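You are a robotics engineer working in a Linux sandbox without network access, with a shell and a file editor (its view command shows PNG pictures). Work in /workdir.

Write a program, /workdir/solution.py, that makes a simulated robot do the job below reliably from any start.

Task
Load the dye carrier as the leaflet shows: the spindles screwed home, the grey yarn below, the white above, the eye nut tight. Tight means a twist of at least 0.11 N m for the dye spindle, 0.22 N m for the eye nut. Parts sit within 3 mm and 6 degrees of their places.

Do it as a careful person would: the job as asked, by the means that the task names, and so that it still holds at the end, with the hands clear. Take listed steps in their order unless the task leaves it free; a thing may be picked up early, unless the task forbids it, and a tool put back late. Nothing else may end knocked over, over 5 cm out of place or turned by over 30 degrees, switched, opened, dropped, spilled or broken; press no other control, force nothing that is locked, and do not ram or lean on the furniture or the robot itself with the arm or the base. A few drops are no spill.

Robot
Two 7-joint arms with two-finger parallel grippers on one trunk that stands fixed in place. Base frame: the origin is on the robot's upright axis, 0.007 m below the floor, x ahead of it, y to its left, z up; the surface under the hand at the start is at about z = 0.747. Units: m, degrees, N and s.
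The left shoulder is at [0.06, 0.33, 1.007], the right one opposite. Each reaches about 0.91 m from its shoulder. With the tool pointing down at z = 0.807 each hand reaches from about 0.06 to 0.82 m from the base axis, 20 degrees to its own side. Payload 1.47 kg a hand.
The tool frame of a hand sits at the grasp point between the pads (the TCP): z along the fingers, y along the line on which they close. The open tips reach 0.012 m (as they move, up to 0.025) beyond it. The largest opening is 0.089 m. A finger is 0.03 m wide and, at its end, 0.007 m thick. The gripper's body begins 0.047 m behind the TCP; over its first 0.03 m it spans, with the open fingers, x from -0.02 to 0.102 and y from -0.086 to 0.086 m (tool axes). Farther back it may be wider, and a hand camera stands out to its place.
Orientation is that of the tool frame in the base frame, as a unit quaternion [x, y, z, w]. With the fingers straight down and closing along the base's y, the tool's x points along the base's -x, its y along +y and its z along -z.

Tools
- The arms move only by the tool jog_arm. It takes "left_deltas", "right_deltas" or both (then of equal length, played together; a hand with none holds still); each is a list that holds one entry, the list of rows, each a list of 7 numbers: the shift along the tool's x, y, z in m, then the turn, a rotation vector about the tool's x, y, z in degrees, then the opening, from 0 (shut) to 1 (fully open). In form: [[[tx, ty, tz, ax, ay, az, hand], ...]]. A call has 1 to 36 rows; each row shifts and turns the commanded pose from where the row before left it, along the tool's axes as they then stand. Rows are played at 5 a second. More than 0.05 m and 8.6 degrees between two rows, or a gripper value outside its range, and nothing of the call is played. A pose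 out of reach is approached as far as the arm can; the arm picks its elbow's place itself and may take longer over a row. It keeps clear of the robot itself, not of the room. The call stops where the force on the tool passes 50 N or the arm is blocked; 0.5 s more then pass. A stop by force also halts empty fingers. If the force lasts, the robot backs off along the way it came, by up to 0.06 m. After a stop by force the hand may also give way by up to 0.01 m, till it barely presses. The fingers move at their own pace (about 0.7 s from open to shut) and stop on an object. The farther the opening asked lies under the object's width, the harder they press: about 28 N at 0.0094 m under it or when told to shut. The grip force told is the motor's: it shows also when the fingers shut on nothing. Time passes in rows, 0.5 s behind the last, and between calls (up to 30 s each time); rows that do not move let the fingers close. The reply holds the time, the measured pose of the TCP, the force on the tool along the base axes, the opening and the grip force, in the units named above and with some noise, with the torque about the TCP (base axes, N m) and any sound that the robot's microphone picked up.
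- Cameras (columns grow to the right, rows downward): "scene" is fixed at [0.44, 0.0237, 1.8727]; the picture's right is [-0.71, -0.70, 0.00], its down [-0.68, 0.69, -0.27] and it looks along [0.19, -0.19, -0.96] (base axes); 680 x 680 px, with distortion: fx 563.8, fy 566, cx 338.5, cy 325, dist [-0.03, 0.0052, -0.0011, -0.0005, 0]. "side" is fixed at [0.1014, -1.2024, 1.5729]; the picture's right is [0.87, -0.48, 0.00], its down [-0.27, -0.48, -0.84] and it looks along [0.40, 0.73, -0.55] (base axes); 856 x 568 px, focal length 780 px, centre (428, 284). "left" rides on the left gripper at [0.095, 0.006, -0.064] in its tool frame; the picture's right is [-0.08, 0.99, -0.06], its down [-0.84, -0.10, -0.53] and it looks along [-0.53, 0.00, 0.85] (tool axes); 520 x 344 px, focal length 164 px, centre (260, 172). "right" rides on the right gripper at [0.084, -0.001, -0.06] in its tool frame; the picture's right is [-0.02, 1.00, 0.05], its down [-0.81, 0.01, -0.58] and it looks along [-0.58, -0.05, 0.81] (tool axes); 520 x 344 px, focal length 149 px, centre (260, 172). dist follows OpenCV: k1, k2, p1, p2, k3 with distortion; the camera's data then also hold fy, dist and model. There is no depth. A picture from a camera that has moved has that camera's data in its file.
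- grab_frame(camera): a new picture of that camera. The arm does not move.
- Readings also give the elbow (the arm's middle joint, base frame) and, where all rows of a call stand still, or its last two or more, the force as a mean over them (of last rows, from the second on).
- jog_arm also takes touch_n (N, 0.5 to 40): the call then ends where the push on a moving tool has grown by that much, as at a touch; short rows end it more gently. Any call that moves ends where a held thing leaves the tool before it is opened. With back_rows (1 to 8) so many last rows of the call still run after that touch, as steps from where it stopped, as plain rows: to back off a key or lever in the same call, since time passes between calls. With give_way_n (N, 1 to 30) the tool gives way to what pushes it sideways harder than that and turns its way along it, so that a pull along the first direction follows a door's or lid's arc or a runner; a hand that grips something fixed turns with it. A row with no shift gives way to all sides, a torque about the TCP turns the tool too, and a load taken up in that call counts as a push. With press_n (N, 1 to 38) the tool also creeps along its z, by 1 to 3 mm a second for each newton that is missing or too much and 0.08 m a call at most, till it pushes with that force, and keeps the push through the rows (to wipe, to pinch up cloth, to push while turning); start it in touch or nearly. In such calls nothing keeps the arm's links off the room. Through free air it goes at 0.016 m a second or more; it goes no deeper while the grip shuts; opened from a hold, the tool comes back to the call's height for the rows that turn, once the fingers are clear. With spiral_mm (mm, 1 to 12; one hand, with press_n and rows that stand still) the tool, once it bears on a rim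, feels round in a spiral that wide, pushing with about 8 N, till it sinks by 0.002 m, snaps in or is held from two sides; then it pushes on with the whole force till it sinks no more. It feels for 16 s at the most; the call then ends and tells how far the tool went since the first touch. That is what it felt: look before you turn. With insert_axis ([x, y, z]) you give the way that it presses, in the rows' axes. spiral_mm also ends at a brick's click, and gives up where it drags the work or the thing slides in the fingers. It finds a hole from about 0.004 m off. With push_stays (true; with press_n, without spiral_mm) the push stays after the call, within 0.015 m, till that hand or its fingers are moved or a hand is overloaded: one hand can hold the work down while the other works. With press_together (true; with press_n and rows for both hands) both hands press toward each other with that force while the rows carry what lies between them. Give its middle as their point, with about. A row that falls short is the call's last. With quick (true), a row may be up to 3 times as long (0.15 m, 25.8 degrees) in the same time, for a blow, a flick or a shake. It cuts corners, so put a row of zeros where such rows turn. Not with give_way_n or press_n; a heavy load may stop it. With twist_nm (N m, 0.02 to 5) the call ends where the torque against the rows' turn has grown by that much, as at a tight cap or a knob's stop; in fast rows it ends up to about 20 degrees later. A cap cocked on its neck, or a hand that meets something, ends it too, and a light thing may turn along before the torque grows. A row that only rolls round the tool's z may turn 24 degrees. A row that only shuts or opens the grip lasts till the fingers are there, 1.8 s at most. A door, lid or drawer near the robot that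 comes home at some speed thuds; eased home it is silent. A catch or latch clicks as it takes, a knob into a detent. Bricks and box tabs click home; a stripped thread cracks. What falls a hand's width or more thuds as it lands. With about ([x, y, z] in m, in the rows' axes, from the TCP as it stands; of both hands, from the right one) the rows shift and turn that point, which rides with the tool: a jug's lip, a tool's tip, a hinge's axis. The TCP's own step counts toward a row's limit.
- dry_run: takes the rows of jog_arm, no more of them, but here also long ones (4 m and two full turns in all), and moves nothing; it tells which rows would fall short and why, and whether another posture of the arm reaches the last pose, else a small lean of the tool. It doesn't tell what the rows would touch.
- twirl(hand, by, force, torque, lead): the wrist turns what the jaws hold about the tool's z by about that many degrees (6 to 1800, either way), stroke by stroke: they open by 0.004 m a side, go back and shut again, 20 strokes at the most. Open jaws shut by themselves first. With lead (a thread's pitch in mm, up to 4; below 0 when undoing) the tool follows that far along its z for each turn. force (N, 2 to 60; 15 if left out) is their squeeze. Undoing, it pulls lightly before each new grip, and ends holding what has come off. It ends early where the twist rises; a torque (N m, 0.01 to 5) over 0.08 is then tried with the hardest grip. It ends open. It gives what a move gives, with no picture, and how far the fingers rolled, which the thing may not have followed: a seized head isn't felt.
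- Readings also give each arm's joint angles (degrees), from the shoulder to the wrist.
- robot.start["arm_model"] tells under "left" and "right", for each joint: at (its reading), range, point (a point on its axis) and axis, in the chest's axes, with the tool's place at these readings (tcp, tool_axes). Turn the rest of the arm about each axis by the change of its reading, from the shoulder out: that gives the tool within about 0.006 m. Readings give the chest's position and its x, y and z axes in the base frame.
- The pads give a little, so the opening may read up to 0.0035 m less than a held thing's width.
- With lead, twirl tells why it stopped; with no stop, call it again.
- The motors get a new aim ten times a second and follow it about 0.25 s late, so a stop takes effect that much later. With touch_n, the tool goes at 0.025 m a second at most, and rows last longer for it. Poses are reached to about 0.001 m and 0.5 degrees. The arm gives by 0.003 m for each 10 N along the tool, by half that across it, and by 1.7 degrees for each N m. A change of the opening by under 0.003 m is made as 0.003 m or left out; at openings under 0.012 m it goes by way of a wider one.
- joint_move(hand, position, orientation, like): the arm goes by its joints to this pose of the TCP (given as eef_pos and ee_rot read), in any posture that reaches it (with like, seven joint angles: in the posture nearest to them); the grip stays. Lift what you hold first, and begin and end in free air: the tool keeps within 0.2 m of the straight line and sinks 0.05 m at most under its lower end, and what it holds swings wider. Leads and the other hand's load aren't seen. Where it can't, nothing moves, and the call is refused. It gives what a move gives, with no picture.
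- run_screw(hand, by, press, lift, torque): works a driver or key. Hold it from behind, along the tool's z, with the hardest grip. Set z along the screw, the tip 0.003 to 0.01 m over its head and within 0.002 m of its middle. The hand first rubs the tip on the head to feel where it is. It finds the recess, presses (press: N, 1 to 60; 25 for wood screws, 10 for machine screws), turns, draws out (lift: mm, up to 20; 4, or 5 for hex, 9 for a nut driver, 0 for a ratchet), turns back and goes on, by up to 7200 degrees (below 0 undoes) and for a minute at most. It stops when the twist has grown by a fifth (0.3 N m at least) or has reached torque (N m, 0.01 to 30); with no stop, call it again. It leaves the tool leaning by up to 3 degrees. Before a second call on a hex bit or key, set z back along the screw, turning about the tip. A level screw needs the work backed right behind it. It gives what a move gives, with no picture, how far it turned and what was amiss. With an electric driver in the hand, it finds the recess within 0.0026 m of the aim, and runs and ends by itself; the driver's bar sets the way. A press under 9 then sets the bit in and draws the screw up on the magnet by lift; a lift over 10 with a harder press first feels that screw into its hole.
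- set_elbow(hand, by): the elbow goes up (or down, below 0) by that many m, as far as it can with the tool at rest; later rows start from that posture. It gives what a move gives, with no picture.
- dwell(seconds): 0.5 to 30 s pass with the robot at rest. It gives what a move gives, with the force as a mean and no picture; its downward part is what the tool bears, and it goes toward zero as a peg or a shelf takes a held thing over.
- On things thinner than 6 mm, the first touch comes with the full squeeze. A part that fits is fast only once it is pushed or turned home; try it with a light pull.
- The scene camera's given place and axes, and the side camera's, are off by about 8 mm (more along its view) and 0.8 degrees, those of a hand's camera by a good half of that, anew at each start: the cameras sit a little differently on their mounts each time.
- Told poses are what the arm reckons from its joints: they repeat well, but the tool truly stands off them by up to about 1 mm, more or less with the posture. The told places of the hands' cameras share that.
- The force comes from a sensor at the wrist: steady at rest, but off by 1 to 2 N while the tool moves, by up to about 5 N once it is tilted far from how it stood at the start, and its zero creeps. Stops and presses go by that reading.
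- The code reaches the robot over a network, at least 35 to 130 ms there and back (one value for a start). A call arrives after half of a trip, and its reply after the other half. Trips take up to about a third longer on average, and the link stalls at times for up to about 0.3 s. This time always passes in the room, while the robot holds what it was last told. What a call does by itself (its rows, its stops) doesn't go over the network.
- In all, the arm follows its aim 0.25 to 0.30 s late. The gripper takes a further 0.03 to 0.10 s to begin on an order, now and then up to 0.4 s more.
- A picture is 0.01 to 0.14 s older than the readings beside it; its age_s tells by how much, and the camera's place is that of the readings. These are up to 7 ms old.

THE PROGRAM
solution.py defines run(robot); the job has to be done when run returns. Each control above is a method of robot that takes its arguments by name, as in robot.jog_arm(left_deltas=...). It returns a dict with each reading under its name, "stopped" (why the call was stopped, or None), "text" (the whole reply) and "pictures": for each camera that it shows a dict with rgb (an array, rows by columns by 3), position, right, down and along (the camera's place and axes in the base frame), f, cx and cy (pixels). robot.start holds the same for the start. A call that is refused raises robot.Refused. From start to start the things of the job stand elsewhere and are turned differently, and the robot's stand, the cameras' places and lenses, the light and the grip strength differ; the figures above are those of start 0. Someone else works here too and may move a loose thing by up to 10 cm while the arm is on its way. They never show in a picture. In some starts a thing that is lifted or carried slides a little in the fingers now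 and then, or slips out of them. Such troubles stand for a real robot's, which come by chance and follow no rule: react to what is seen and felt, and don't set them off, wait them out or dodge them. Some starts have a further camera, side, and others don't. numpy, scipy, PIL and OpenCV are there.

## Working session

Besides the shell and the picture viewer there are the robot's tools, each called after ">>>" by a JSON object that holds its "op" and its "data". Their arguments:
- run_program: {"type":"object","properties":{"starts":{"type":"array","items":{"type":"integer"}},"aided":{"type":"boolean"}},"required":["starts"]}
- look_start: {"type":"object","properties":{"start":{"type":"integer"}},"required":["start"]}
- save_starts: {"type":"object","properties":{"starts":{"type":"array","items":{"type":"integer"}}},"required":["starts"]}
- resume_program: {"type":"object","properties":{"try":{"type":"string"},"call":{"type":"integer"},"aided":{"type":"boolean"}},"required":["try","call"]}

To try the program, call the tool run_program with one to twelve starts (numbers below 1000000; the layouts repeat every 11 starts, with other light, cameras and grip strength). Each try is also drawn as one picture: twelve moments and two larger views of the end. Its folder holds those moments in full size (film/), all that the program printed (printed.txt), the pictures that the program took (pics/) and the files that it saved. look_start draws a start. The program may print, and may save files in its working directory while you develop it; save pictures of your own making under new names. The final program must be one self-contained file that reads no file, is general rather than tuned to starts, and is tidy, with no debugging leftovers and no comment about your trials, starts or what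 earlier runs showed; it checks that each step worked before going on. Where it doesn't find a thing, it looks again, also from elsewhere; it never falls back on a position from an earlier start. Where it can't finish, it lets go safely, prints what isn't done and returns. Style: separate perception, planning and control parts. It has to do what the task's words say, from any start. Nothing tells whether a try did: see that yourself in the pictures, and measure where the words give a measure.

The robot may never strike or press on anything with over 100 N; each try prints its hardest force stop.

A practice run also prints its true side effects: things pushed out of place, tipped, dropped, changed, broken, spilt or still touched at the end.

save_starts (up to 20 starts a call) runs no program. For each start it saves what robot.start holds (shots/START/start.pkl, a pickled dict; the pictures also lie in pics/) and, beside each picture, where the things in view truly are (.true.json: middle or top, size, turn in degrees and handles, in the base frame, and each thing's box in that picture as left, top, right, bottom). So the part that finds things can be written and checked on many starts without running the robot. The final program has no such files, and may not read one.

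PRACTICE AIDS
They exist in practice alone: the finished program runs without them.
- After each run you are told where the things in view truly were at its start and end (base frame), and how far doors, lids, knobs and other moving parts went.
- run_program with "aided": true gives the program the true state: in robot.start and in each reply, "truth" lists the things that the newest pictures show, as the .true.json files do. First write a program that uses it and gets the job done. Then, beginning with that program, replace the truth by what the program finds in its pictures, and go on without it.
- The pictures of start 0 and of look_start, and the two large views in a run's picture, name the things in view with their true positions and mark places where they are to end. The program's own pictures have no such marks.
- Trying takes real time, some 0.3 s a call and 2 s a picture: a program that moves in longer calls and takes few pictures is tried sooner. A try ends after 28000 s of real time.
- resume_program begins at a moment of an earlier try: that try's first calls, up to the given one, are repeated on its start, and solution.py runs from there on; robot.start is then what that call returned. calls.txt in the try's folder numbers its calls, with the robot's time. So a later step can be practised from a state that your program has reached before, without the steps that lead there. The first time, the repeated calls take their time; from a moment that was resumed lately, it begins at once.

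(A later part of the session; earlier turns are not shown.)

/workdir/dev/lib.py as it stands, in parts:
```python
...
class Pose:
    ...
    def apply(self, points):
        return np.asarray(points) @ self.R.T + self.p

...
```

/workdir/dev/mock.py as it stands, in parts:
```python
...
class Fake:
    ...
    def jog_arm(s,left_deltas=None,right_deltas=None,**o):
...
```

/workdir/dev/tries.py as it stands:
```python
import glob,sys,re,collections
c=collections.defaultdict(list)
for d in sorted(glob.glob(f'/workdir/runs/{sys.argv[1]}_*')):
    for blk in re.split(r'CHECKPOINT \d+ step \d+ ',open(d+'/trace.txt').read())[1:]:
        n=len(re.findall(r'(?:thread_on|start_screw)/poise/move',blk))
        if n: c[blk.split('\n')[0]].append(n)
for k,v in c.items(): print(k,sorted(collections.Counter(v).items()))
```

View /workdir/v/a.png

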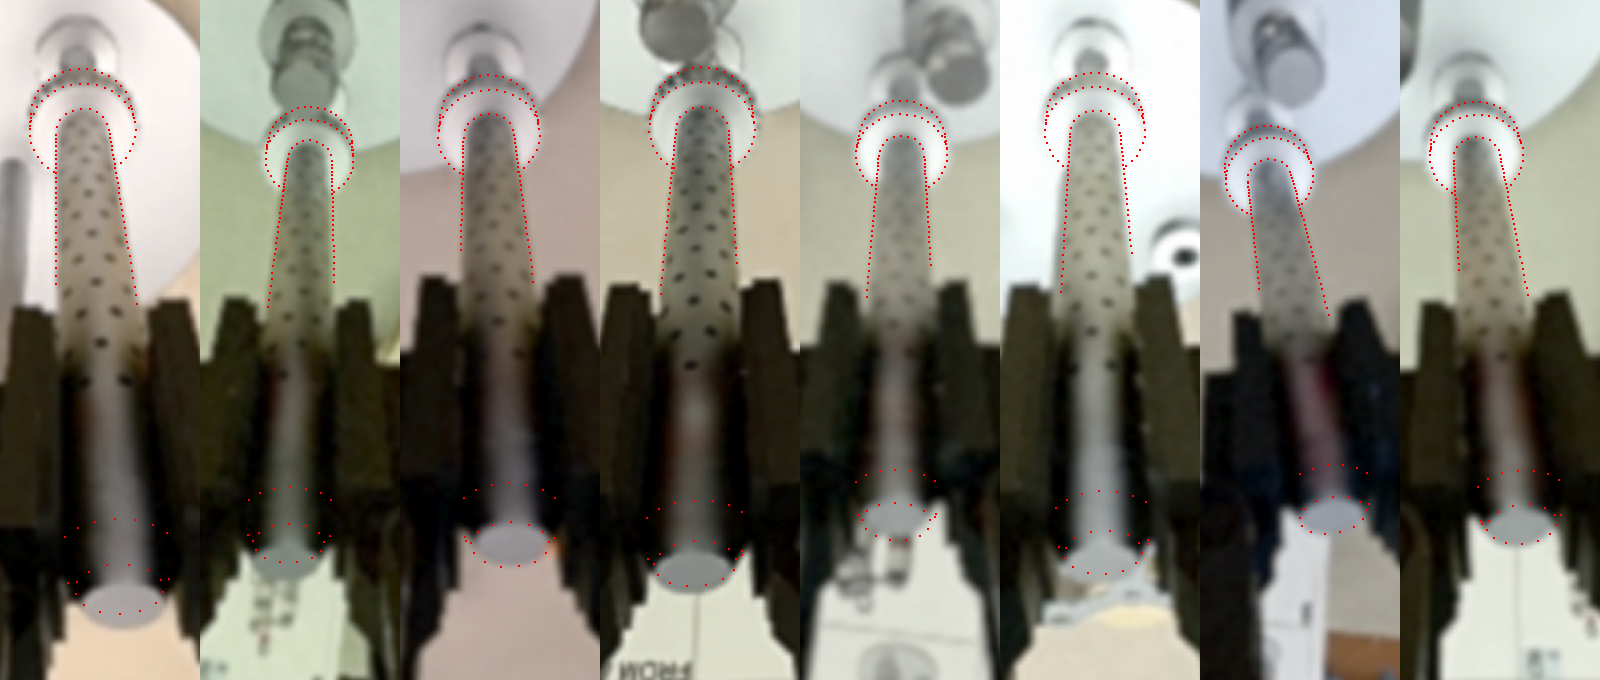

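```bash
cd /workdir && ./t 34 49 | awk '$1>=99 && $1<=113' | cut -c1-150; ./t 34 49 | awk '$1>=173 && $1<=180' | cut -c1-150; ls runs/034_start49/film/; for s in 23 30; do n=$(awk '/start_screw\/feel/&&!/TOUCH/{print $1; exit}' runs/028_start$s/trace.txt); ./t 28 $s | awk -v n=$n '/^[0-9]/{c=$1} c>=n-7 && c<=n+8' | cut -c1-150; done
```

```text
99 195.1 r fetch/pass_over/move 0.4331 0.1257 0.9389 F -0.6 0.0 0.5 T -0.08 -0.01 -0.18 w 0.0363 q7 14.1 
100 198.3 r swing/swing/joint_move 0.5479 -0.311 1.0214 F -0.6 -0.2 0.3 T -0.05 -0.04 -0.14 w 0.0363 q7 7.0 dq=12
101 200.5 r swing/swing/joint_move 0.0916 -0.7037 1.058 F -0.2 -0.1 0.4 T 0.01 -0.02 -0.01 w 0.0363 q7 0.7 
102 PIC 16 left pass_over/note_load/look
103 203.7 l travel/swing/joint_move 0.511 0.1368 0.966 F 0.3 -0.1 -0.2 T 0.01 0.06 0.0 w 0.0161 q7 82.5 dq=6
104 206.1 l travel/swing/joint_move 0.5495 0.0675 0.9379 F 0.2 0.0 -0.1 T -0.01 0.03 0.01 w 0.0161 q7 166.0 
105 PIC 17 left start_screw/bring_over/look
106 207.4 l start_screw/poise/move 0.5497 0.0666 0.9219 F 0.1 -0.1 -0.3 T 0.02 0.03 0.01 w 0.0161 q7 166.5 
107 208.2 l poise/settle/move 0.5491 0.0672 0.9117 F 0.2 -0.1 0.0 T 0.01 0.04 0.01 w 0.0161 q7 166.5 
108 211.6 l start_screw/feel 0.5495 0.0669 0.8908 F 0.1 0.0 0.1 T -0.03 0.01 0.01 w 0.0161 q7 166.4 
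109 212.6 l start_screw/move 0.5494 0.0669 0.9228 F 0.2 -0.1 -0.2 T -0.02 0.01 0.0 w 0.0161 q7 166.5 
110 213.4 l start_screw/poise/move 0.5512 0.0659 0.9204 F 0.1 0.0 -0.1 T -0.03 0.0 0.0 w 0.0161 q7 166.5 
111 214.2 l poise/settle/move 0.5506 0.0659 0.9116 F 0.1 0.0 0.0 T -0.03 -0.01 0.01 w 0.0161 q7 166.5 
112 217.6 l start_screw/feel 0.5508 0.0662 0.8902 F 0.2 0.0 -0.2 T -0.03 0.01 0.0 w 0.0161 q7 166.4 
113 218.5 l start_screw/move 0.5506 0.0664 0.922 F 0.1 0.0 -0.2 T -0.03 0.0 0.0 w 0.0161 q7 166.5 
173 300.4 l start_screw/feel 0.552 0.0648 0.891 F 0.3 0.1 0.0 T -0.05 0.03 0.02 w 0.0161 q7 166.5 
174 301.5 l start_screw/move 0.5513 0.0651 0.9224 F 0.0 0.2 -0.2 T -0.07 0.0 0.01 w 0.0161 q7 166.5 
175 308.9 l withdraw/let_go 0.5517 0.064 1.091 F 0.1 0.1 -1.7 T -0.06 0.0 0.02 w 0.0161 q7 166.7 
176 310.4 l travel/swing/joint_move 0.4781 0.342 0.9308 F 0.3 -0.2 -1.6 T -0.03 -0.02 0.01 w 0.0161 q7 162.4 
177 312.1 l travel/swing/joint_move 0.4282 0.4032 0.8956 F 0.5 -0.1 -1.7 T -0.06 -0.01 0.04 w 0.0161 q7 162.0 
178 313.6 l let_go/lay_down/move 0.4277 0.403 0.8767 F 0.6 0.0 -1.9 T -0.05 0.02 0.04 w 0.0161 q7 162.8 
179 316.2 l let_go/lay_down/feel 0.4289 0.4028 0.8405 F 0.6 0.0 -0.7 T -0.01 0.08 0.04 w 0.0161 q7 163.8  ST 10: TOUCH
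180 317.2 l let_go/lay_down/move 0.4276 0.403 0.896 F 0.4 -0.1 -1.8 T -0.04 0.01 0.03 w 0.0161 q7 161.7 
00_0s.png
01_32s.png
02_62s.png
03_84s.png
04_109s.png
05_139s.png
06_185s.png
07_229s.png
08_284s.png
09_353s.png
10_461s.png
11_565s.png
120 235.5 r travel/swing/joint_move 0.0944 -0.7046 1.0573 F 0.1 -0.4 0.1 T 0.07 0.03 -0.02 w 0.0348 q7 0.7 
121 PIC 19 left pass_over/note_load/look
   LOAD dye spindle d [0.8, 0.0, -1.1] rot -0.1 sc=0.87 TRUE [-178.1, 601.6, 216.6]
122 244.8 l travel/swing/joint_move 0.5837 0.0443 0.9723 F 0.0 -0.2 -0.4 T 0.03 0.01 0.02 w 0.0151 q7 167.0 
123 245.7 l travel/swing/joint_move 0.5836 0.0443 0.933 F 0.1 0.1 -0.4 T -0.01 0.03 0.01 w 0.0151 q7 166.9 
124 PIC 20 left start_screw/bring_over/look
   LOAD dye spindle d [-1.8, 0.0, 3.0] rot 1.5 sc=0.93 TRUE [226.1, 336.8, 114.4]
   BASE True  m=[0.5245, 0.0452, 0.8323] yaw=-1.1  s=0.9424 sc=0.95 moved [-0.8, 0.1, 0.0]
125 247.4 l start_screw/poise/move 0.5799 0.0465 0.9177 F 0.2 0.0 -0.1 T 0.01 0.03 0.02 w 0.0151 q7 166.9 
126 248.2 l poise/settle/move 0.5801 0.0463 0.9094 F 0.0 -0.1 -0.3 T 0.02 0.01 0.01 w 0.0151 q7 166.9 
127 251.5 l start_screw/feel 0.5803 0.0466 0.8884 F 0.2 0.4 -0.1 T -0.05 0.06 0.01 w 0.0151 q7 166.8 
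MISHAP the dye spindle didn't meet its thread
CHECKPOINT 127 mishap
128 259.3 l withdraw/let_go 0.5795 0.0469 1.066 F -0.3 -0.1 -1.8 T 0.03 -0.02 0.02 w 0.0151 q7 166.9 
129 260.3 l withdraw/let_go 0.5799 0.0471 1.0759 F 0.0 -0.1 -1.6 T 0.03 0.02 0.01 w 0.0151 q7 166.9 
130 262.6 l travel/swing/joint_move 0.5067 0.2939 0.9371 F 0.0 0.1 -1.3 T 0.02 0.02 0.04 w 0.0151 q7 161.0 
131 264.3 l travel/swing/joint_move 0.462 0.3594 0.904 F 0.1 0.4 -1.0 T -0.01 0.0 0.09 w 0.0151 q7 160.2 
132 265.9 l let_go/lay_down/move 0.4608 0.3598 0.8837 F -0.1 0.3 -1.3 T 0.0 0.0 0.07 w 0.0151 q7 160.9 
133 268.1 l let_go/lay_down/feel 0.4601 0.361 0.8539 F -0.1 0.1 -1.4 T 0.03 0.02 0.05 w 0.0151 q7 161.8  ST 8: TOUCH
134 269.1 l let_go/lay_down/move 0.4607 0.3599 0.9038 F 0.2 0.2 -1.8 T 0.05 0.08 0.07 w 0.0151 q7 159.8 
135 PIC 21 left let_go/lay_down/look
   LOAD dye spindle d [-11.1, 0.0, 5.2] rot -3.0 sc=0.24 TRUE [-176.7, 160.4, -70.3]
154 316.4 l travel/swing/joint_move 0.0934 0.7047 1.0577 F 0.1 0.2 0.0 T -0.04 0.01 0.01 w 0.0368 q7 0.7 
155 PIC 22 right pass_over/note_load/look
   LOAD dye spindle d [-1.7, 0.0, 2.6] rot 1.9 sc=0.91 TRUE [-431.7, 9.9, 206.9]
156 318.8 r travel/swing/joint_move 0.4802 -0.0063 0.9654 F -0.3 0.4 -0.3 T -0.06 -0.04 0.0 w 0.0168 q7 -154.1 
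157 320.6 r travel/swing/joint_move 0.4869 -0.0852 0.9391 F -0.2 -0.1 0.0 T 0.01 -0.04 0.01 w 0.0168 q7 -167.1 
158 PIC 23 right start_screw/bring_over/look
   LOAD dye spindle d [-2.4, -0.0, 2.2] rot 1.7 sc=0.87 TRUE [-403.4, 146.7, 126.3]
   BASE True  m=[0.4424, -0.1327, 0.8289] yaw=47.3  s=1.0499 sc=0.95 moved [-0.4, -0.1, 0.0]
159 322.3 r start_screw/poise/move 0.482 -0.0865 0.9239 F -0.1 -0.1 -0.2 T 0.0 -0.01 0.0 w 0.0168 q7 -166.9 
160 323.1 r poise/settle/move 0.4822 -0.0867 0.9146 F -0.2 0.0 -0.3 T -0.01 -0.04 0.01 w 0.0168 q7 -166.9 
161 326.5 r start_screw/feel 0.4816 -0.0859 0.8937 F -0.1 -0.2 -0.3 T 0.0 0.04 0.02 w 0.0168 q7 -166.8 
MISHAP the dye spindle didn't meet its thread
CHECKPOINT 161 mishap
162 335.1 r withdraw/let_go 0.4808 -0.0867 1.0712 F -0.4 -0.1 -2.0 T -0.01 -0.02 0.01 w 0.0168 q7 -167.0 
163 336.6 r withdraw/let_go 0.4808 -0.0867 1.0963 F -0.3 -0.5 -2.0 T 0.05 0.0 0.02 w 0.0168 q7 -167.0 
164 338.7 r travel/swing/joint_move 0.6143 -0.1553 0.9402 F -0.1 0.1 -1.9 T -0.04 -0.01 0.01 w 0.0168 q7 -137.3 
165 339.8 r travel/swing/joint_move 0.6805 -0.2379 0.8999 F -0.1 -0.2 -1.5 T -0.09 -0.02 0.01 w 0.0168 q7 -121.1 
166 340.6 r let_go/lay_down/move 0.6799 -0.2384 0.8803 F -0.9 -0.5 -1.5 T -0.03 -0.1 -0.11 w 0.0168 q7 -122.8 
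167 342.5 r let_go/lay_down/feel 0.6798 -0.2381 0.8574 F -0.2 -0.2 -1.0 T 0.07 -0.06 -0.03 w 0.0168 q7 -124.5  ST 7: TOUCH
168 343.5 r let_go/lay_down/move 0.6797 -0.2382 0.8992 F -0.2 -0.6 -2.0 T 0.01 -0.03 -0.01 w 0.0168 q7 -121.0 
169 PIC 24 right let_go/lay_down/look
   LOAD dye spindle d [4.7, 0.0, 1.3] rot 0.9 sc=0.15 TRUE [110.0, 152.9, 357.3]
```

```bash
cd /workdir && sed -n 105,110p runs/034_start49/calls.txt | cut -c1-600; cat > solution.py <<'E'
import numpy as np
def run(robot):
    robot.grab_frame(camera='left')
    for k in range(14):
        r=robot.jog_arm(left_deltas=[[[0,0,.0015,0,0,0,0]]],touch_n=3)
        print(r['left_eef_pos'],r['left_wrist_force'],r['left_wrist_torque'],r['left_width'],r['left_grip_force'],r['stopped'])
        if k%2 and k>3: robot.grab_frame(camera='left')
        if r['stopped']: break
    robot.grab_frame(camera='left')
    try: robot.grab_frame(camera='side')
    except Exception as e: print(e)
E
```

```text
105 206.1 s grab_frame
106 207.4 s jog_arm
107 208.2 s jog_arm
108 211.6 s jog_arm
109 212.6 s jog_arm
110 213.4 s jog_arm
```

>>> {"op": "resume_program", "data": {"try": "034_start49", "call": 107, "aided": true}}

```text
start 49: the program ran to its end; ended at 220 s after 22 calls; force stops 0; side effects: dc spindle1 is still touched; picture: runs/035_start49/film.png
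truly, at the start (base frame, m): carrier base middle [0.643, 0.049, 0.831], turned -97.0 degrees; grey trial package middle [0.702, -0.172, 0.762], turned 40.0 degrees; white trial package middle [0.482, 0.293, 0.762], turned 132.0 degrees; package spacer middle [0.788, 0.097, 0.743], turned -161.0 degrees; sealing cone middle [0.822, -0.207, 0.745], turned 24.0 degrees; grey trial package middle [0.465, -0.051, 0.762], turned 122.0 degrees; white trial package middle [0.479, 0.157, 0.762], turned -78.0 degrees; package spacer middle [0.561, 0.303, 0.743], turned 68.0 degrees; sealing cone middle [0.526, -0.282, 0.745], turned -100.0 degrees; grey trial package middle [0.612, 0.367, 0.762], turned 158.0 degrees; white trial package middle [0.808, 0.218, 0.762], turned 121.0 degrees; package spacer middle [0.905, 0.336, 0.743], turned 123.0 degrees; sealing cone middle [0.734, 0.388, 0.745], turned 83.0 degrees; star plate middle [0.782, -0.353, 0.755], turned -94.0 degrees; thick washer middle [0.707, -0.258, 0.743], turned 158.0 degrees; dye spindle middle [0.69, 0.461, 0.751], turned -15.0 degrees
truly, at the end (base frame, m): carrier base middle [0.569, 0.008, 0.831], turned -101.0 degrees; grey trial package middle [0.702, -0.172, 0.762], turned 40.0 degrees; white trial package middle [0.482, 0.293, 0.762], turned 132.0 degrees; package spacer middle [0.788, 0.097, 0.743], turned -161.0 degrees; sealing cone middle [0.822, -0.207, 0.745], turned 24.0 degrees; grey trial package middle [0.418, -0.246, 0.762], turned 100.0 degrees; white trial package middle [0.479, 0.157, 0.762], turned -78.0 degrees; package spacer middle [0.561, 0.303, 0.743], turned 68.0 degrees; sealing cone middle [0.526, -0.282, 0.745], turned -100.0 degrees; grey trial package middle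 [0.612, 0.367, 0.762], turned 158.0 degrees; white trial package middle [0.808, 0.218, 0.762], turned 121.0 degrees; package spacer middle [0.905, 0.336, 0.743], turned 123.0 degrees; sealing cone middle [0.734, 0.388, 0.745], turned 83.0 degrees; star plate middle [0.782, -0.353, 0.755], turned -94.0 degrees; thick washer middle [0.707, -0.258, 0.743], turned 158.0 degrees; dye spindle middle [0.69, 0.461, 0.751], turned -15.0 degrees
[0.5497, 0.0665, 0.9103] [0.2, -0.1, -0.1] [0.01, 0.03, 0.01] 0.0161 27.1 None
[0.5498, 0.0669, 0.9084] [0.1, 0.0, -0.1] [0.0, 0.03, 0.01] 0.0161 26.3 None
[0.5497, 0.0668, 0.907] [0.1, 0.0, 0.0] [0.0, 0.03, 0.01] 0.0161 26.3 None
[0.5499, 0.0666, 0.9066] [0.1, -0.1, 0.4] [0.01, 0.01, 0.0] 0.0161 27.4 None
[0.5496, 0.0669, 0.9066] [-0.1, 0.3, 3.2] [0.02, 0.1, 0.01] 0.0161 27.0 None
[0.5501, 0.0665, 0.9066] [-0.3, 0.1, 4.6] [0.03, 0.09, 0.0] 0.0161 26.6 None
[0.5505, 0.0663, 0.9064] [-0.4, 0.1, 7.0] [0.02, 0.1, 0.0] 0.0161 27.1 None
[0.551, 0.066, 0.9065] [-0.6, 0.1, 8.2] [0.02, 0.08, 0.0] 0.0161 26.6 None
[0.5512, 0.066, 0.9065] [-0.8, 0.1, 10.6] [0.02, 0.09, 0.01] 0.0161 26.7 None
[0.5517, 0.0656, 0.9065] [-0.9, 0.0, 12.2] [0.02, 0.11, 0.0] 0.0161 27.3 None
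[0.552, 0.0651, 0.9066] [-0.8, -0.1, 14.4] [0.02, 0.11, 0.01] 0.0161 26.8 None
[0.5525, 0.0647, 0.9066] [-0.8, -0.2, 15.7] [0.0, 0.11, 0.0] 0.0161 27.1 None
[0.5528, 0.0647, 0.9066] [-0.6, -0.3, 17.8] [-0.03, 0.09, 0.01] 0.0161 26.7 None
[0.5528, 0.0651, 0.9032] [-0.8, 0.1, 15.5] [-0.03, 0.08, 0.0] 0.0161 26.3 None
```

```bash
cd /workdir && cat > solution.py <<'E'
import numpy as np
def run(robot):
    r=robot.jog_arm(left_deltas=[[[0,0,.0015,0,0,0,0]]*14],touch_n=3)
    print(r['left_eef_pos'],r['left_wrist_force'],r['left_wrist_torque'],r['left_width'],r['left_grip_force'],r['stopped'])
    robot.grab_frame(camera='left')
E
ls runs/035_start49/pics runs/034_start49
```

```text
runs/034_start49:
calls.txt
ck
film
film.png
log.pkl
pics
printed.txt
solution.py
trace.txt

runs/035_start49/pics:
136_left.json
136_left.png
143_left.json
143_left.png
146_left.json
146_left.png
149_left.json
149_left.png
153_left.json
153_left.png
156_left.json
156_left.png
157_left.json
157_left.png
158_side.json
158_side.png
```

>>> {"op": "resume_program", "data": {"try": "034_start49", "call": 107, "aided": true}}

```text
start 49: the program ran to its end; ended at 212 s after 2 calls; force stops 0; side effects: dc spindle1 is still touched; picture: runs/036_start49/film.png
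truly, at the start (base frame, m): carrier base middle [0.643, 0.049, 0.831], turned -97.0 degrees; grey trial package middle [0.702, -0.172, 0.762], turned 40.0 degrees; white trial package middle [0.482, 0.293, 0.762], turned 132.0 degrees; package spacer middle [0.788, 0.097, 0.743], turned -161.0 degrees; sealing cone middle [0.822, -0.207, 0.745], turned 24.0 degrees; grey trial package middle [0.465, -0.051, 0.762], turned 122.0 degrees; white trial package middle [0.479, 0.157, 0.762], turned -78.0 degrees; package spacer middle [0.561, 0.303, 0.743], turned 68.0 degrees; sealing cone middle [0.526, -0.282, 0.745], turned -100.0 degrees; grey trial package middle [0.612, 0.367, 0.762], turned 158.0 degrees; white trial package middle [0.808, 0.218, 0.762], turned 121.0 degrees; package spacer middle [0.905, 0.336, 0.743], turned 123.0 degrees; sealing cone middle [0.734, 0.388, 0.745], turned 83.0 degrees; star plate middle [0.782, -0.353, 0.755], turned -94.0 degrees; thick washer middle [0.707, -0.258, 0.743], turned 158.0 degrees; dye spindle middle [0.69, 0.461, 0.751], turned -15.0 degrees
truly, at the end (base frame, m): carrier base middle [0.569, 0.008, 0.831], turned -101.0 degrees; grey trial package middle [0.702, -0.172, 0.762], turned 40.0 degrees; white trial package middle [0.482, 0.293, 0.762], turned 132.0 degrees; package spacer middle [0.788, 0.097, 0.743], turned -161.0 degrees; sealing cone middle [0.822, -0.207, 0.745], turned 24.0 degrees; grey trial package middle [0.418, -0.246, 0.762], turned 100.0 degrees; white trial package middle [0.479, 0.157, 0.762], turned -78.0 degrees; package spacer middle [0.561, 0.303, 0.743], turned 68.0 degrees; sealing cone middle [0.526, -0.282, 0.745], turned -100.0 degrees; grey trial package middle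 [0.612, 0.367, 0.762], turned 158.0 degrees; white trial package middle [0.808, 0.218, 0.762], turned 121.0 degrees; package spacer middle [0.905, 0.336, 0.743], turned 123.0 degrees; sealing cone middle [0.734, 0.388, 0.745], turned 83.0 degrees; star plate middle [0.782, -0.353, 0.755], turned -94.0 degrees; thick washer middle [0.707, -0.258, 0.743], turned 158.0 degrees; dye spindle middle [0.69, 0.461, 0.751], turned -15.0 degrees
[0.5496, 0.0668, 0.8905] [0.1, 0.0, 0.1] [-0.03, 0.01, 0.01] 0.0161 26.8 None
```

```bash
cd /workdir && python3 - <<'E'
import cv2,glob,numpy as np
f=sorted(glob.glob('runs/035_start49/pics/*left.png')); f=[f[0],f[1],f[-1]]+glob.glob('runs/036_start49/pics/*left.png')
cv2.imwrite('v/a.png',np.hstack([cv2.resize(cv2.imread(x)[90:320,200:340],None,fx=2.7,fy=2.7,interpolation=cv2.INTER_CUBIC) for x in f]))
E
```

```text
(no output)
```

View /workdir/v/a.png

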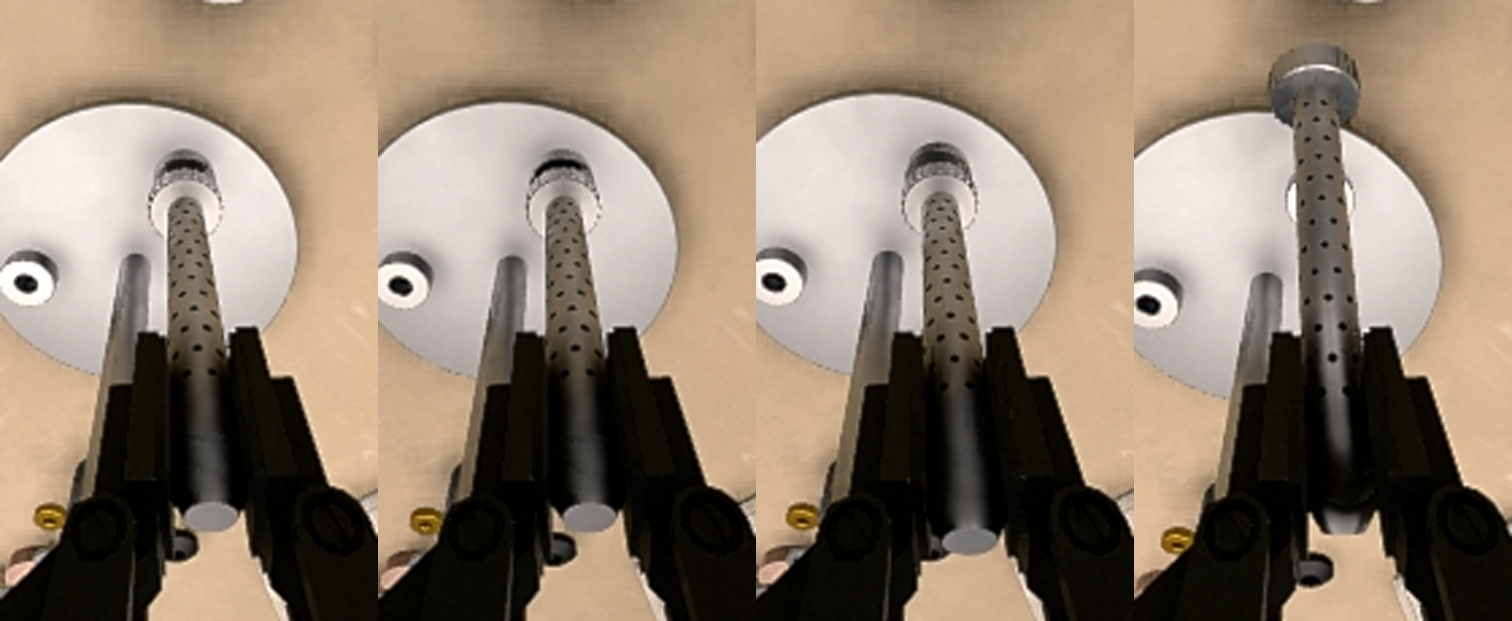

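```bash
cd /workdir && ./tm 28 23 135 146;  ./tm 28 30 169 180; cat > solution.py <<'E'
import numpy as np
def run(robot):
    g=np.random.default_rng(0); out=[]
    z0=robot.start['left_eef_pos'][2]
    for step in [.00075]*25+[.0015]*25+[.003]*10:
        r=robot.jog_arm(left_deltas=[[[0,0,step,0,0,0,0]]*int(.015/step)],touch_n=3)
        z=r['left_eef_pos'][2]; out.append(f'{(z0-z)*1000:.1f}')
        if not r['stopped']: out.append(f'KICK {step}'); break
        robot.jog_arm(left_deltas=[[[0,0,z-z0,0,0,0,0]]])
        r=robot.jog_arm(left_deltas=[[[0,0,0,0,0,0,0]]])
        from scipy.spatial.transform import Rotation as R
        e=R.from_quat(r['left_ee_rot']).inv().apply(np.array(robot.start['left_eef_pos'])+[*g.normal(0,.0005,2),0]-r['left_eef_pos'])
        robot.jog_arm(left_deltas=[[[*e,0,0,0,0]]])
    print(len(out),*out)
    robot.grab_frame(camera='left')
E
```

```text
135 PIC 21 left let_go/lay_down/look
   LOAD dye spindle d [-11.1, 0.0, 5.2] rot -3.0 sc=0.24
138 273.0 l let_go/lay_down/move 0.6042 0.5201 0.8957 F -0.1 0.2 -1.0 w 0.0151 q7 129.9 
139 275.8 l let_go/lay_down/feel 0.6042 0.5209 0.8508 F 0.4 0.3 -1.0 w 0.0151 q7 132.7  ST 11: TOUCH
140 277.2 l let_go/lay_down/open 0.6043 0.5207 0.8508 F 0.4 0.0 0.1 w 0.0271 q7 132.7 
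141 278.7 l let_go/lay_down/move 0.6287 0.4797 0.9093 F 0.5 0.3 -0.1 w 0.0271 q7 127.2 
143 PIC 22 scene _ps2/survey
146 PIC 23 left pick/look_from/look
   SEE True dye spindle m=[0.5565, 0.3184, 0.7613] yaw=-43.6 z=[-0.689, -0.724, -0.022] sc=0.73 moved [-0.6, -5.0, 1.8] err [49.5, 69.4, 8.3]
169 PIC 24 right let_go/lay_down/look
   LOAD dye spindle d [4.7, 0.0, 1.3] rot 0.9 sc=0.15
172 349.9 r let_go/lay_down/move 0.4045 0.1932 0.8773 F 0.0 -0.4 -1.5 w 0.0168 q7 -122.3 
173 351.7 r let_go/lay_down/feel 0.4046 0.1935 0.8576 F -0.3 -0.5 -0.8 w 0.0168 q7 -123.6  ST 6: TOUCH
174 352.7 r let_go/lay_down/move 0.4045 0.1928 0.8967 F -0.3 -0.4 -1.9 w 0.0168 q7 -120.6 
175 PIC 25 right let_go/lay_down/look
   LOAD dye spindle d [-13.7, -0.0, 9.8] rot -12.4 sc=0.23
178 359.3 r let_go/lay_down/move 0.3996 -0.5006 0.8905 F -0.4 0.0 -1.7 w 0.0168 q7 -147.5 
179 362.1 r let_go/lay_down/feel 0.3998 -0.5002 0.8472 F -0.1 0.0 -1.5 w 0.0168 q7 -151.3  ST 11: TOUCH
180 363.2 r let_go/lay_down/move 0.3995 -0.5006 0.9102 F 0.3 -0.1 -1.9 w 0.0168 q7 -145.9 
```

>>> {"op": "resume_program", "data": {"try": "034_start49", "call": 107, "aided": true}}

```text
start 49: the program ran to its end; ended at 482 s after 241 calls; force stops 0; side effects: dc spindle1 is still touched; picture: runs/037_start49/film.png
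truly, at the start (base frame, m): carrier base middle [0.643, 0.049, 0.831], turned -97.0 degrees; grey trial package middle [0.702, -0.172, 0.762], turned 40.0 degrees; white trial package middle [0.482, 0.293, 0.762], turned 132.0 degrees; package spacer middle [0.788, 0.097, 0.743], turned -161.0 degrees; sealing cone middle [0.822, -0.207, 0.745], turned 24.0 degrees; grey trial package middle [0.465, -0.051, 0.762], turned 122.0 degrees; white trial package middle [0.479, 0.157, 0.762], turned -78.0 degrees; package spacer middle [0.561, 0.303, 0.743], turned 68.0 degrees; sealing cone middle [0.526, -0.282, 0.745], turned -100.0 degrees; grey trial package middle [0.612, 0.367, 0.762], turned 158.0 degrees; white trial package middle [0.808, 0.218, 0.762], turned 121.0 degrees; package spacer middle [0.905, 0.336, 0.743], turned 123.0 degrees; sealing cone middle [0.734, 0.388, 0.745], turned 83.0 degrees; star plate middle [0.782, -0.353, 0.755], turned -94.0 degrees; thick washer middle [0.707, -0.258, 0.743], turned 158.0 degrees; dye spindle middle [0.69, 0.461, 0.751], turned -15.0 degrees
truly, at the end (base frame, m): carrier base middle [0.569, 0.008, 0.831], turned -101.0 degrees; grey trial package middle [0.702, -0.172, 0.762], turned 40.0 degrees; white trial package middle [0.482, 0.293, 0.762], turned 132.0 degrees; package spacer middle [0.788, 0.097, 0.743], turned -161.0 degrees; sealing cone middle [0.822, -0.207, 0.745], turned 24.0 degrees; grey trial package middle [0.418, -0.246, 0.762], turned 100.0 degrees; white trial package middle [0.479, 0.157, 0.762], turned -78.0 degrees; package spacer middle [0.561, 0.303, 0.743], turned 68.0 degrees; sealing cone middle [0.526, -0.282, 0.745], turned -100.0 degrees; grey trial package middle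 [0.612, 0.367, 0.762], turned 158.0 degrees; white trial package middle [0.808, 0.218, 0.762], turned 121.0 degrees; package spacer middle [0.905, 0.336, 0.743], turned 123.0 degrees; sealing cone middle [0.734, 0.388, 0.745], turned 83.0 degrees; star plate middle [0.782, -0.353, 0.755], turned -94.0 degrees; thick washer middle [0.707, -0.258, 0.743], turned 158.0 degrees; dye spindle middle [0.69, 0.461, 0.751], turned -15.0 degrees
60 6.5 6.3 6.3 6.4 6.3 5.1 6.1 6.0 6.0 6.2 5.8 5.8 5.4 5.6 4.2 4.2 4.4 4.3 4.4 4.1 4.3 4.3 4.3 4.2 4.2 4.4 4.5 4.5 4.5 4.5 4.4 4.7 4.5 4.8 4.7 4.6 4.9 4.9 5.0 4.8 5.0 4.9 4.9 5.0 5.1 5.0 5.0 5.1 5.2 5.3 5.2 5.4 5.5 5.5 5.3 5.3 5.8 5.8 6.0 5.9
```

```bash
cd /workdir && ./tm 34 45 716 760;  ./tm 34 47 684 700
```

```text
718 PIC 84 right pick/look_from/look
   SEE True star plate m=[0.7317, -0.3105, 0.7636] yaw=98.3  sc=0.83 moved [-1.2, 0.4, 0.0] err [-13.3, 4.5, -0.4]
719 1259.7 r pick/descend/move 0.7102 -0.3275 0.8422 F 0.8 0.3 1.0 w 0.0427 q7 -34.4 
720 1262.3 r pick/descend/feel 0.7052 -0.331 0.7922 F 0.9 0.3 1.1 w 0.0427 q7 -34.0 
721 1264.0 r pick/descend/feel 0.7052 -0.3311 0.7831 F 0.8 0.3 1.0 w 0.0427 q7 -33.9 
722 1265.3 r pick/grip/shuts_on 0.705 -0.3315 0.7831 F 1.3 0.7 1.3 w 0.0271 q7 -34.0 
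MISHAP the right hand shut to 27 mm, not on 17 mm
727 PIC 85 scene _ps2/survey
731 PIC 86 right pick/look_from/look
   SEE True star plate m=[0.7323, -0.3097, 0.7636] yaw=98.2  sc=0.93 moved [-0.1, 1.0, -0.9] err [-12.7, 5.3, -0.4]
733 PIC 87 right pick/look_from/look
   SEE True star plate m=[0.7318, -0.31, 0.7636] yaw=98.2  sc=0.85 moved [-0.5, -0.3, 0.0] err [-13.2, 5.0, -0.4]
734 1292.7 r pick/descend/move 0.7094 -0.3278 0.8411 F 0.6 0.5 0.6 w 0.0427 q7 -34.4 
735 1295.3 r pick/descend/feel 0.7053 -0.3316 0.7924 F 0.7 0.1 0.9 w 0.0427 q7 -33.9 
736 1297.1 r pick/descend/feel 0.705 -0.3311 0.7829 F 0.7 0.2 1.2 w 0.0427 q7 -33.8 
737 1298.1 r pick/grip/shuts_on 0.705 -0.3311 0.7831 F 0.7 0.2 1.1 w 0.0269 q7 -33.8 
MISHAP the right hand shut to 27 mm, not on 17 mm
742 PIC 88 scene _ps2/survey
746 PIC 89 right pick/look_from/look
   SEE True star plate m=[0.7321, -0.3098, 0.7636] yaw=98.0  sc=0.93 moved [-0.1, 1.8, -0.9] err [-12.9, 5.2, -0.4]
748 PIC 90 right pick/look_from/look
   SEE True star plate m=[0.7322, -0.3103, 0.7636] yaw=98.0  sc=0.84 moved [0.1, -0.5, 0.0] err [-12.8, 4.7, -0.4]
749 1324.7 r pick/descend/move 0.7294 -0.2895 0.8419 F 0.4 0.1 0.3 w 0.0432 q7 72.1 
750 1327.3 r pick/descend/feel 0.7271 -0.2775 0.7926 F 0.3 0.0 0.8 w 0.0432 q7 71.1 
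751 1329.2 r pick/descend/feel 0.7287 -0.2778 0.7891 F 0.2 -0.1 1.5 w 0.0432 q7 71.0  ST 6: TOUCH
752 1330.0 r pick/descend/move 0.7272 -0.2773 0.791 F 0.3 0.1 0.7 w 0.0432 q7 71.0 
753 1331.2 r pick/grip/shuts_on 0.7272 -0.2774 0.7909 F 0.2 0.1 0.8 w 0.0168 q7 71.0 
754 1332.8 r shift/pick/move 0.7298 -0.2952 0.8628 F 0.2 0.2 -1.1 w 0.0168 q7 72.6 
757 1336.4 r shift/lay_down/move 0.5742 -0.2721 0.8323 F 0.5 0.2 -0.3 w 0.0168 q7 62.6 
758 1339.3 r shift/lay_down/feel 0.5737 -0.272 0.7797 F 0.4 0.1 -0.5 w 0.0168 q7 59.7 
759 1340.6 r shift/lay_down/feel 0.5735 -0.2719 0.7768 F 0.4 0.1 0.6 w 0.0168 q7 59.6  ST 4: TOUCH
760 1341.6 r shift/lay_down/open 0.5735 -0.2719 0.7769 F 0.3 0.3 0.9 w 0.0283 q7 59.6 
685 PIC 83 right pick/look_from/look
   SEE True star plate m=[0.7391, -0.3245, 0.7516] yaw=7.2  sc=0.95 moved [0.6, 0.7, 0.0] err [-13.9, -1.5, -0.4]
686 1277.9 r pick/descend/move 0.7482 -0.3239 0.8169 F -0.1 0.4 -0.1 w 0.0432 q7 157.0 
687 1280.6 r pick/descend/feel 0.7658 -0.3212 0.7708 F -0.5 0.3 0.0 w 0.0432 q7 156.1 
688 1282.6 r pick/descend/feel 0.7663 -0.3211 0.7642 F -0.2 0.6 0.9 w 0.0432 q7 155.7  ST 6: TOUCH
689 1283.5 r pick/descend/move 0.7664 -0.3212 0.7661 F -0.4 0.5 0.0 w 0.0432 q7 155.8 
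690 1284.8 r pick/grip/shuts_on 0.7664 -0.3213 0.766 F -0.2 0.5 -0.2 w 0.0266 q7 155.8 
MISHAP the right hand shut to 27 mm, not on 17 mm
695 PIC 84 scene _ps2/survey
699 PIC 85 right pick/look_from/look
   SEE True star plate m=[0.7393, -0.3248, 0.7516] yaw=7.1  sc=0.91 moved [0.6, -1.2, -0.7] err [-13.7, -1.8, -0.4]
```

```bash
cd /workdir && python3 dev/tries.py 034; ./tm 34 50 715 734; ./tm 34 48 475 500 | cut -c1-130;  ./tm 34 48 523 552 | cut -c1-130; ./tm 34 48 608 618; ./tr 34 55 606 611
```

```text
start_screw dye spindle [(1, 33), (14, 1)]
stack grey package [(1, 33)]
stack package spacer [(1, 32), (2, 1)]
stack white package [(1, 32), (18, 1)]
stack sealing cone [(1, 29), (2, 4)]
stack star plate [(1, 10), (2, 1)]
stack thick washer [(1, 11)]
start_screw eye nut [(1, 11)]
715 1218.8 r pick/descend/move 0.7029 -0.278 0.7844 F -0.6 0.5 -0.6 w 0.0445 q7 72.9 
716 1220.0 r pick/grip/shuts_on 0.7029 -0.278 0.7844 F -0.1 0.5 -0.8 w 0.0184 q7 72.9 
717 1221.6 r shift/pick/move 0.6898 -0.2649 0.8579 F -0.3 0.4 -2.6 w 0.0184 q7 71.0 
720 1225.4 r shift/lay_down/move 0.4558 -0.2082 0.8241 F -0.2 0.3 -2.5 w 0.0184 q7 91.0 
721 1228.2 r shift/lay_down/feel 0.4566 -0.2086 0.7723 F -0.5 0.4 -2.4 w 0.0184 q7 102.6 
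722 1229.6 r shift/lay_down/feel 0.4566 -0.2082 0.7703 F -1.0 0.4 -0.7 w 0.0184 q7 103.3  ST 4: TOUCH
723 1230.6 r shift/lay_down/open 0.4566 -0.2082 0.7703 F -0.6 0.3 -0.5 w 0.03 q7 103.3 
724 1232.0 r shift/lay_down/move 0.4421 -0.1981 0.8434 F -0.5 0.1 -0.6 w 0.03 q7 90.0 
727 PIC 86 right pick/look_from/look
   SEE True star plate m=[0.4805, -0.2264, 0.7434] yaw=23.3  sc=0.91 moved [0.5, -0.4, 0.0] err [-14.5, -6.4, 0.4]
728 1236.4 r pick/descend/move 0.4542 -0.2073 0.8189 F -0.5 0.2 -0.6 w 0.0448 q7 53.2 
729 1239.0 r pick/descend/feel 0.4543 -0.2073 0.7693 F -0.8 0.2 -0.5 w 0.0448 q7 53.6 
730 1240.7 r pick/descend/feel 0.4546 -0.2073 0.7646 F -0.7 0.2 -0.5 w 0.0448 q7 53.7  ST 6: TOUCH
731 1241.5 r pick/descend/move 0.4545 -0.2075 0.7665 F -0.8 0.1 -0.6 w 0.0448 q7 53.6 
732 1242.7 r pick/grip/shuts_on 0.4545 -0.2075 0.7664 F -0.8 0.3 -0.7 w 0.0184 q7 53.7 
733 PIC 87 right pick/note_load/look
   LOAD star plate d [0.2, 0.0, -1.0] rot 0.1 sc=0.97
734 1244.2 r fetch/pick/move 0.4539 -0.2072 0.8238 F -0.7 0.4 -0.6 w 0.0 q7 53.6  ST 4: the held thing left the tool
MISHAP the star plate slipped out of the right hand
475 PIC 52 left stack/look
   PEG package spacer -0.002 sc 0.85 true [1.1, -1.3, 0.5]
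CHECKPOINT 475 step 17 stack white package
478 PIC 53 left pick/look_from/look
   SEE True white package m=[0.5568, 0.3515, 0.7705] yaw=-0.0  sc=0.97 moved [1.1, 1.4, 0.0] err [0.8, -0.5, 0.5]
479 891.3 l pick/descend/move 0.5569 0.351 0.849 F 0.1 -0.7 -0.1 w 0.0689 q7 -2.3 
480 894.2 l pick/descend/feel 0.5568 0.3518 0.7962 F -0.1 -0.8 -0.2 w 0.0689 q7 -2.5 
481 895.5 l pick/grip/shuts_on 0.5569 0.3518 0.7965 F 0.0 -0.8 0.2 w 0.0499 q7 -2.5 
482 PIC 54 left pick/note_load/look
   LOAD white package d [-1.4, -0.0, 0.1] rot -1.0 sc=0.79
483 897.4 l fetch/pick/move 0.5568 0.3518 0.8718 F 0.0 -0.6 -0.8 w 0.0499 q7 -2.4 
MISHAP the white package slipped out of the left hand
489 PIC 55 scene _ps2/survey
493 PIC 56 right pick/look_from/look
   SEE True white package m=[0.3497, -0.1344, 0.7705] yaw=-0.0  sc=0.92 moved [-2.8, 0.3, 0.0] err [-0.3, -0.4, 0.5]
494 923.7 r pick/descend/move 0.35 -0.135 0.8486 F 0.3 -0.2 0.1 w 0.0689 q7 3.6 
495 926.6 r pick/descend/feel 0.3502 -0.1347 0.7972 F 0.9 -0.1 0.1 w 0.0689 q7 3.8 
496 927.9 r pick/grip/shuts_on 0.3502 -0.1347 0.7974 F 0.5 -0.1 0.5 w 0.0499 q7 3.8 
497 PIC 57 right pick/note_load/look
   LOAD white package d [-0.8, -0.0, -0.2] rot -1.2 sc=0.83
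498 929.8 r fetch/pick/move 0.3501 -0.1349 0.8717 F 0.5 -0.1 0.1 w 0.0369 q7 3.5  ST 5: the held thing left the tool
MISHAP the white package slipped out of the right hand
523 PIC 62 right stack/look
   PEG white package -0.0021 sc 0.85 true [0.4, 1.9, 0.5]
CHECKPOINT 523 step 18 stack white package
529 PIC 63 left pick/look_from/look
   SEE True white package m=[0.5541, 0.2051, 0.7778] yaw=-0.0  sc=0.48 moved [-3.6, -3.3, 7.3] err [-5.9, -0.9, -0.2]
530 994.0 l pick/descend/move 0.5548 0.2051 0.8571 F -0.1 -0.7 -0.4 w 0.0689 q7 4.4 
531 996.9 l pick/descend/feel 0.5544 0.2049 0.8036 F -0.2 -1.0 -0.3 w 0.0689 q7 4.5 
532 997.9 l pick/grip/shuts_on 0.5543 0.2051 0.8039 F -0.5 -0.4 -0.2 w 0.0504 q7 4.5 
533 PIC 64 left pick/note_load/look
   LOAD white package d [5.0, 0.0, -2.0] rot 5.0 sc=0.53
534 999.9 l fetch/pick/move 0.5543 0.2052 0.8794 F -0.3 -0.8 -0.8 w 0.0504 q7 4.4 
537 PIC 65 left thread_on/bring_over/look
   LOAD white package d [-0.0, 0.0, -0.3] rot 0.0 sc=0.49
   BASE True  m=[0.5105, -0.0634, 0.8341] yaw=112.3  sc=0.86 moved [0.6, 1.3, 0.0]
538 1005.7 l thread_on/poise/move 0.4747 -0.1101 0.9714 F -0.5 -0.9 -0.8 w 0.0504 q7 -40.4 
539 1006.5 l poise/settle/move 0.4752 -0.1104 0.9631 F -0.8 -0.8 -0.7 w 0.0504 q7 -40.4 
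540 1007.4 l thread_on/poise/settle 0.475 -0.1103 0.9631 F -0.8 -0.8 -0.7 w 0.0504 q7 -40.4 
541 1010.4 l thread_on/ease_on/feel 0.4755 -0.1097 0.9593 F -1.0 -0.5 0.6 w 0.0504 q7 -40.5  ST 12: TOUCH
542 1011.5 l _th2/thread_on/move 0.4751 -0.1095 0.9658 F -0.4 -0.8 -0.6 w 0.0504 q7 -40.6 
543 1012.4 l thread_on/poise/move 0.4771 -0.1099 0.9712 F -0.4 -0.8 -1.2 w 0.0504 q7 -40.5 
544 1013.3 l poise/settle/move 0.4775 -0.1101 0.963 F -0.5 -1.1 -0.8 w 0.0504 q7 -40.4 
545 1016.4 l thread_on/ease_on/feel 0.4772 -0.1099 0.9596 F -0.8 -0.5 0.2 w 0.0504 q7 -40.4  ST 13: TOUCH
546 1017.4 l _th2/thread_on/move 0.4773 -0.11 0.9654 F -0.3 -1.1 -0.6 w 0.0504 q7 -40.4 
547 1018.3 l thread_on/poise/move 0.476 -0.1075 0.972 F -0.5 -0.6 -1.1 w 0.0504 q7 -40.5 
548 1019.2 l poise/settle/move 0.4765 -0.1077 0.9625 F -0.4 -0.7 -1.1 w 0.0504 q7 -40.4 
549 1020.1 l thread_on/poise/settle 0.4764 -0.1077 0.9627 F -0.4 -0.8 -1.2 w 0.0504 q7 -40.4 
550 1023.2 l thread_on/ease_on/feel 0.4763 -0.1077 0.9588 F -1.1 -0.5 0.3 w 0.0504 q7 -40.4  ST 13: TOUCH
551 1024.3 l _th2/thread_on/move 0.4763 -0.1079 0.9651 F -0.8 -1.1 -1.1 w 0.0504 q7 -40.4 
552 1025.2 l thread_on/poise/move 0.4728 -0.1078 0.9717 F -0.6 -0.7 -0.9 w 0.0504 q7 -40.2 
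608 1106.3 l poise/settle/move 0.48 -0.1117 0.9627 F -0.4 -0.8 -0.7 w 0.0499 q7 -39.5 
609 1107.1 l thread_on/poise/settle 0.4787 -0.1122 0.9626 F -0.3 -1.1 -0.6 w 0.0499 q7 -39.4 
610 1108.0 l thread_on/poise/settle 0.48 -0.1116 0.9627 F -0.1 -1.1 -0.4 w 0.0499 q7 -39.5 
611 1108.9 l thread_on/poise/settle 0.4798 -0.1119 0.9627 F -0.2 -1.0 -0.4 w 0.0499 q7 -39.4 
612 1111.9 l thread_on/ease_on/feel 0.4794 -0.1117 0.9602 F -0.6 -0.7 0.1 w 0.0499 q7 -39.4  ST 12: TOUCH
613 1113.0 l _th2/thread_on/move 0.479 -0.1119 0.9655 F -0.3 -0.8 -0.7 w 0.0499 q7 -39.4 
MISHAP the white package doesn't go on
MISHAP the white package slipped out of the left hand
606 1098.1 r swing/swing/joint_move 0.0921 -0.7045 1.0583 F 0.4 -0.2 0.4 w 0.0543 q7 0.7 
607 1099.9 l swing/swing/joint_move 0.5558 0.7002 1.0097 F 0.9 1.0 0.1 w 0.0889 q7 0.6 
608 1101.7 l swing/swing/joint_move 0.8297 0.1825 0.8473 F 1.1 1.7 -0.3 w 0.0889 q7 1.5 
609 PIC 73 left pick/look_from/look
   SEE True sealing cone m=[0.8416, 0.1816, 0.7535] yaw=-0.0  s=0.9903 sc=0.89 moved [-2.0, 0.0, 0.0] err [-0.4, -0.4, 0.5]
610 1103.0 l pick/descend/move 0.834 0.1822 0.8297 F 1.5 1.8 1.5 w 0.062 q7 1.5 
611 1103.9 l pick/descend/move 0.8328 0.1847 0.8222 F 1.2 2.8 -0.5 w 0.062 q7 0.8 
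MISHAP the left hand fell short of its aim
CHECKPOINT 611 mishap
```

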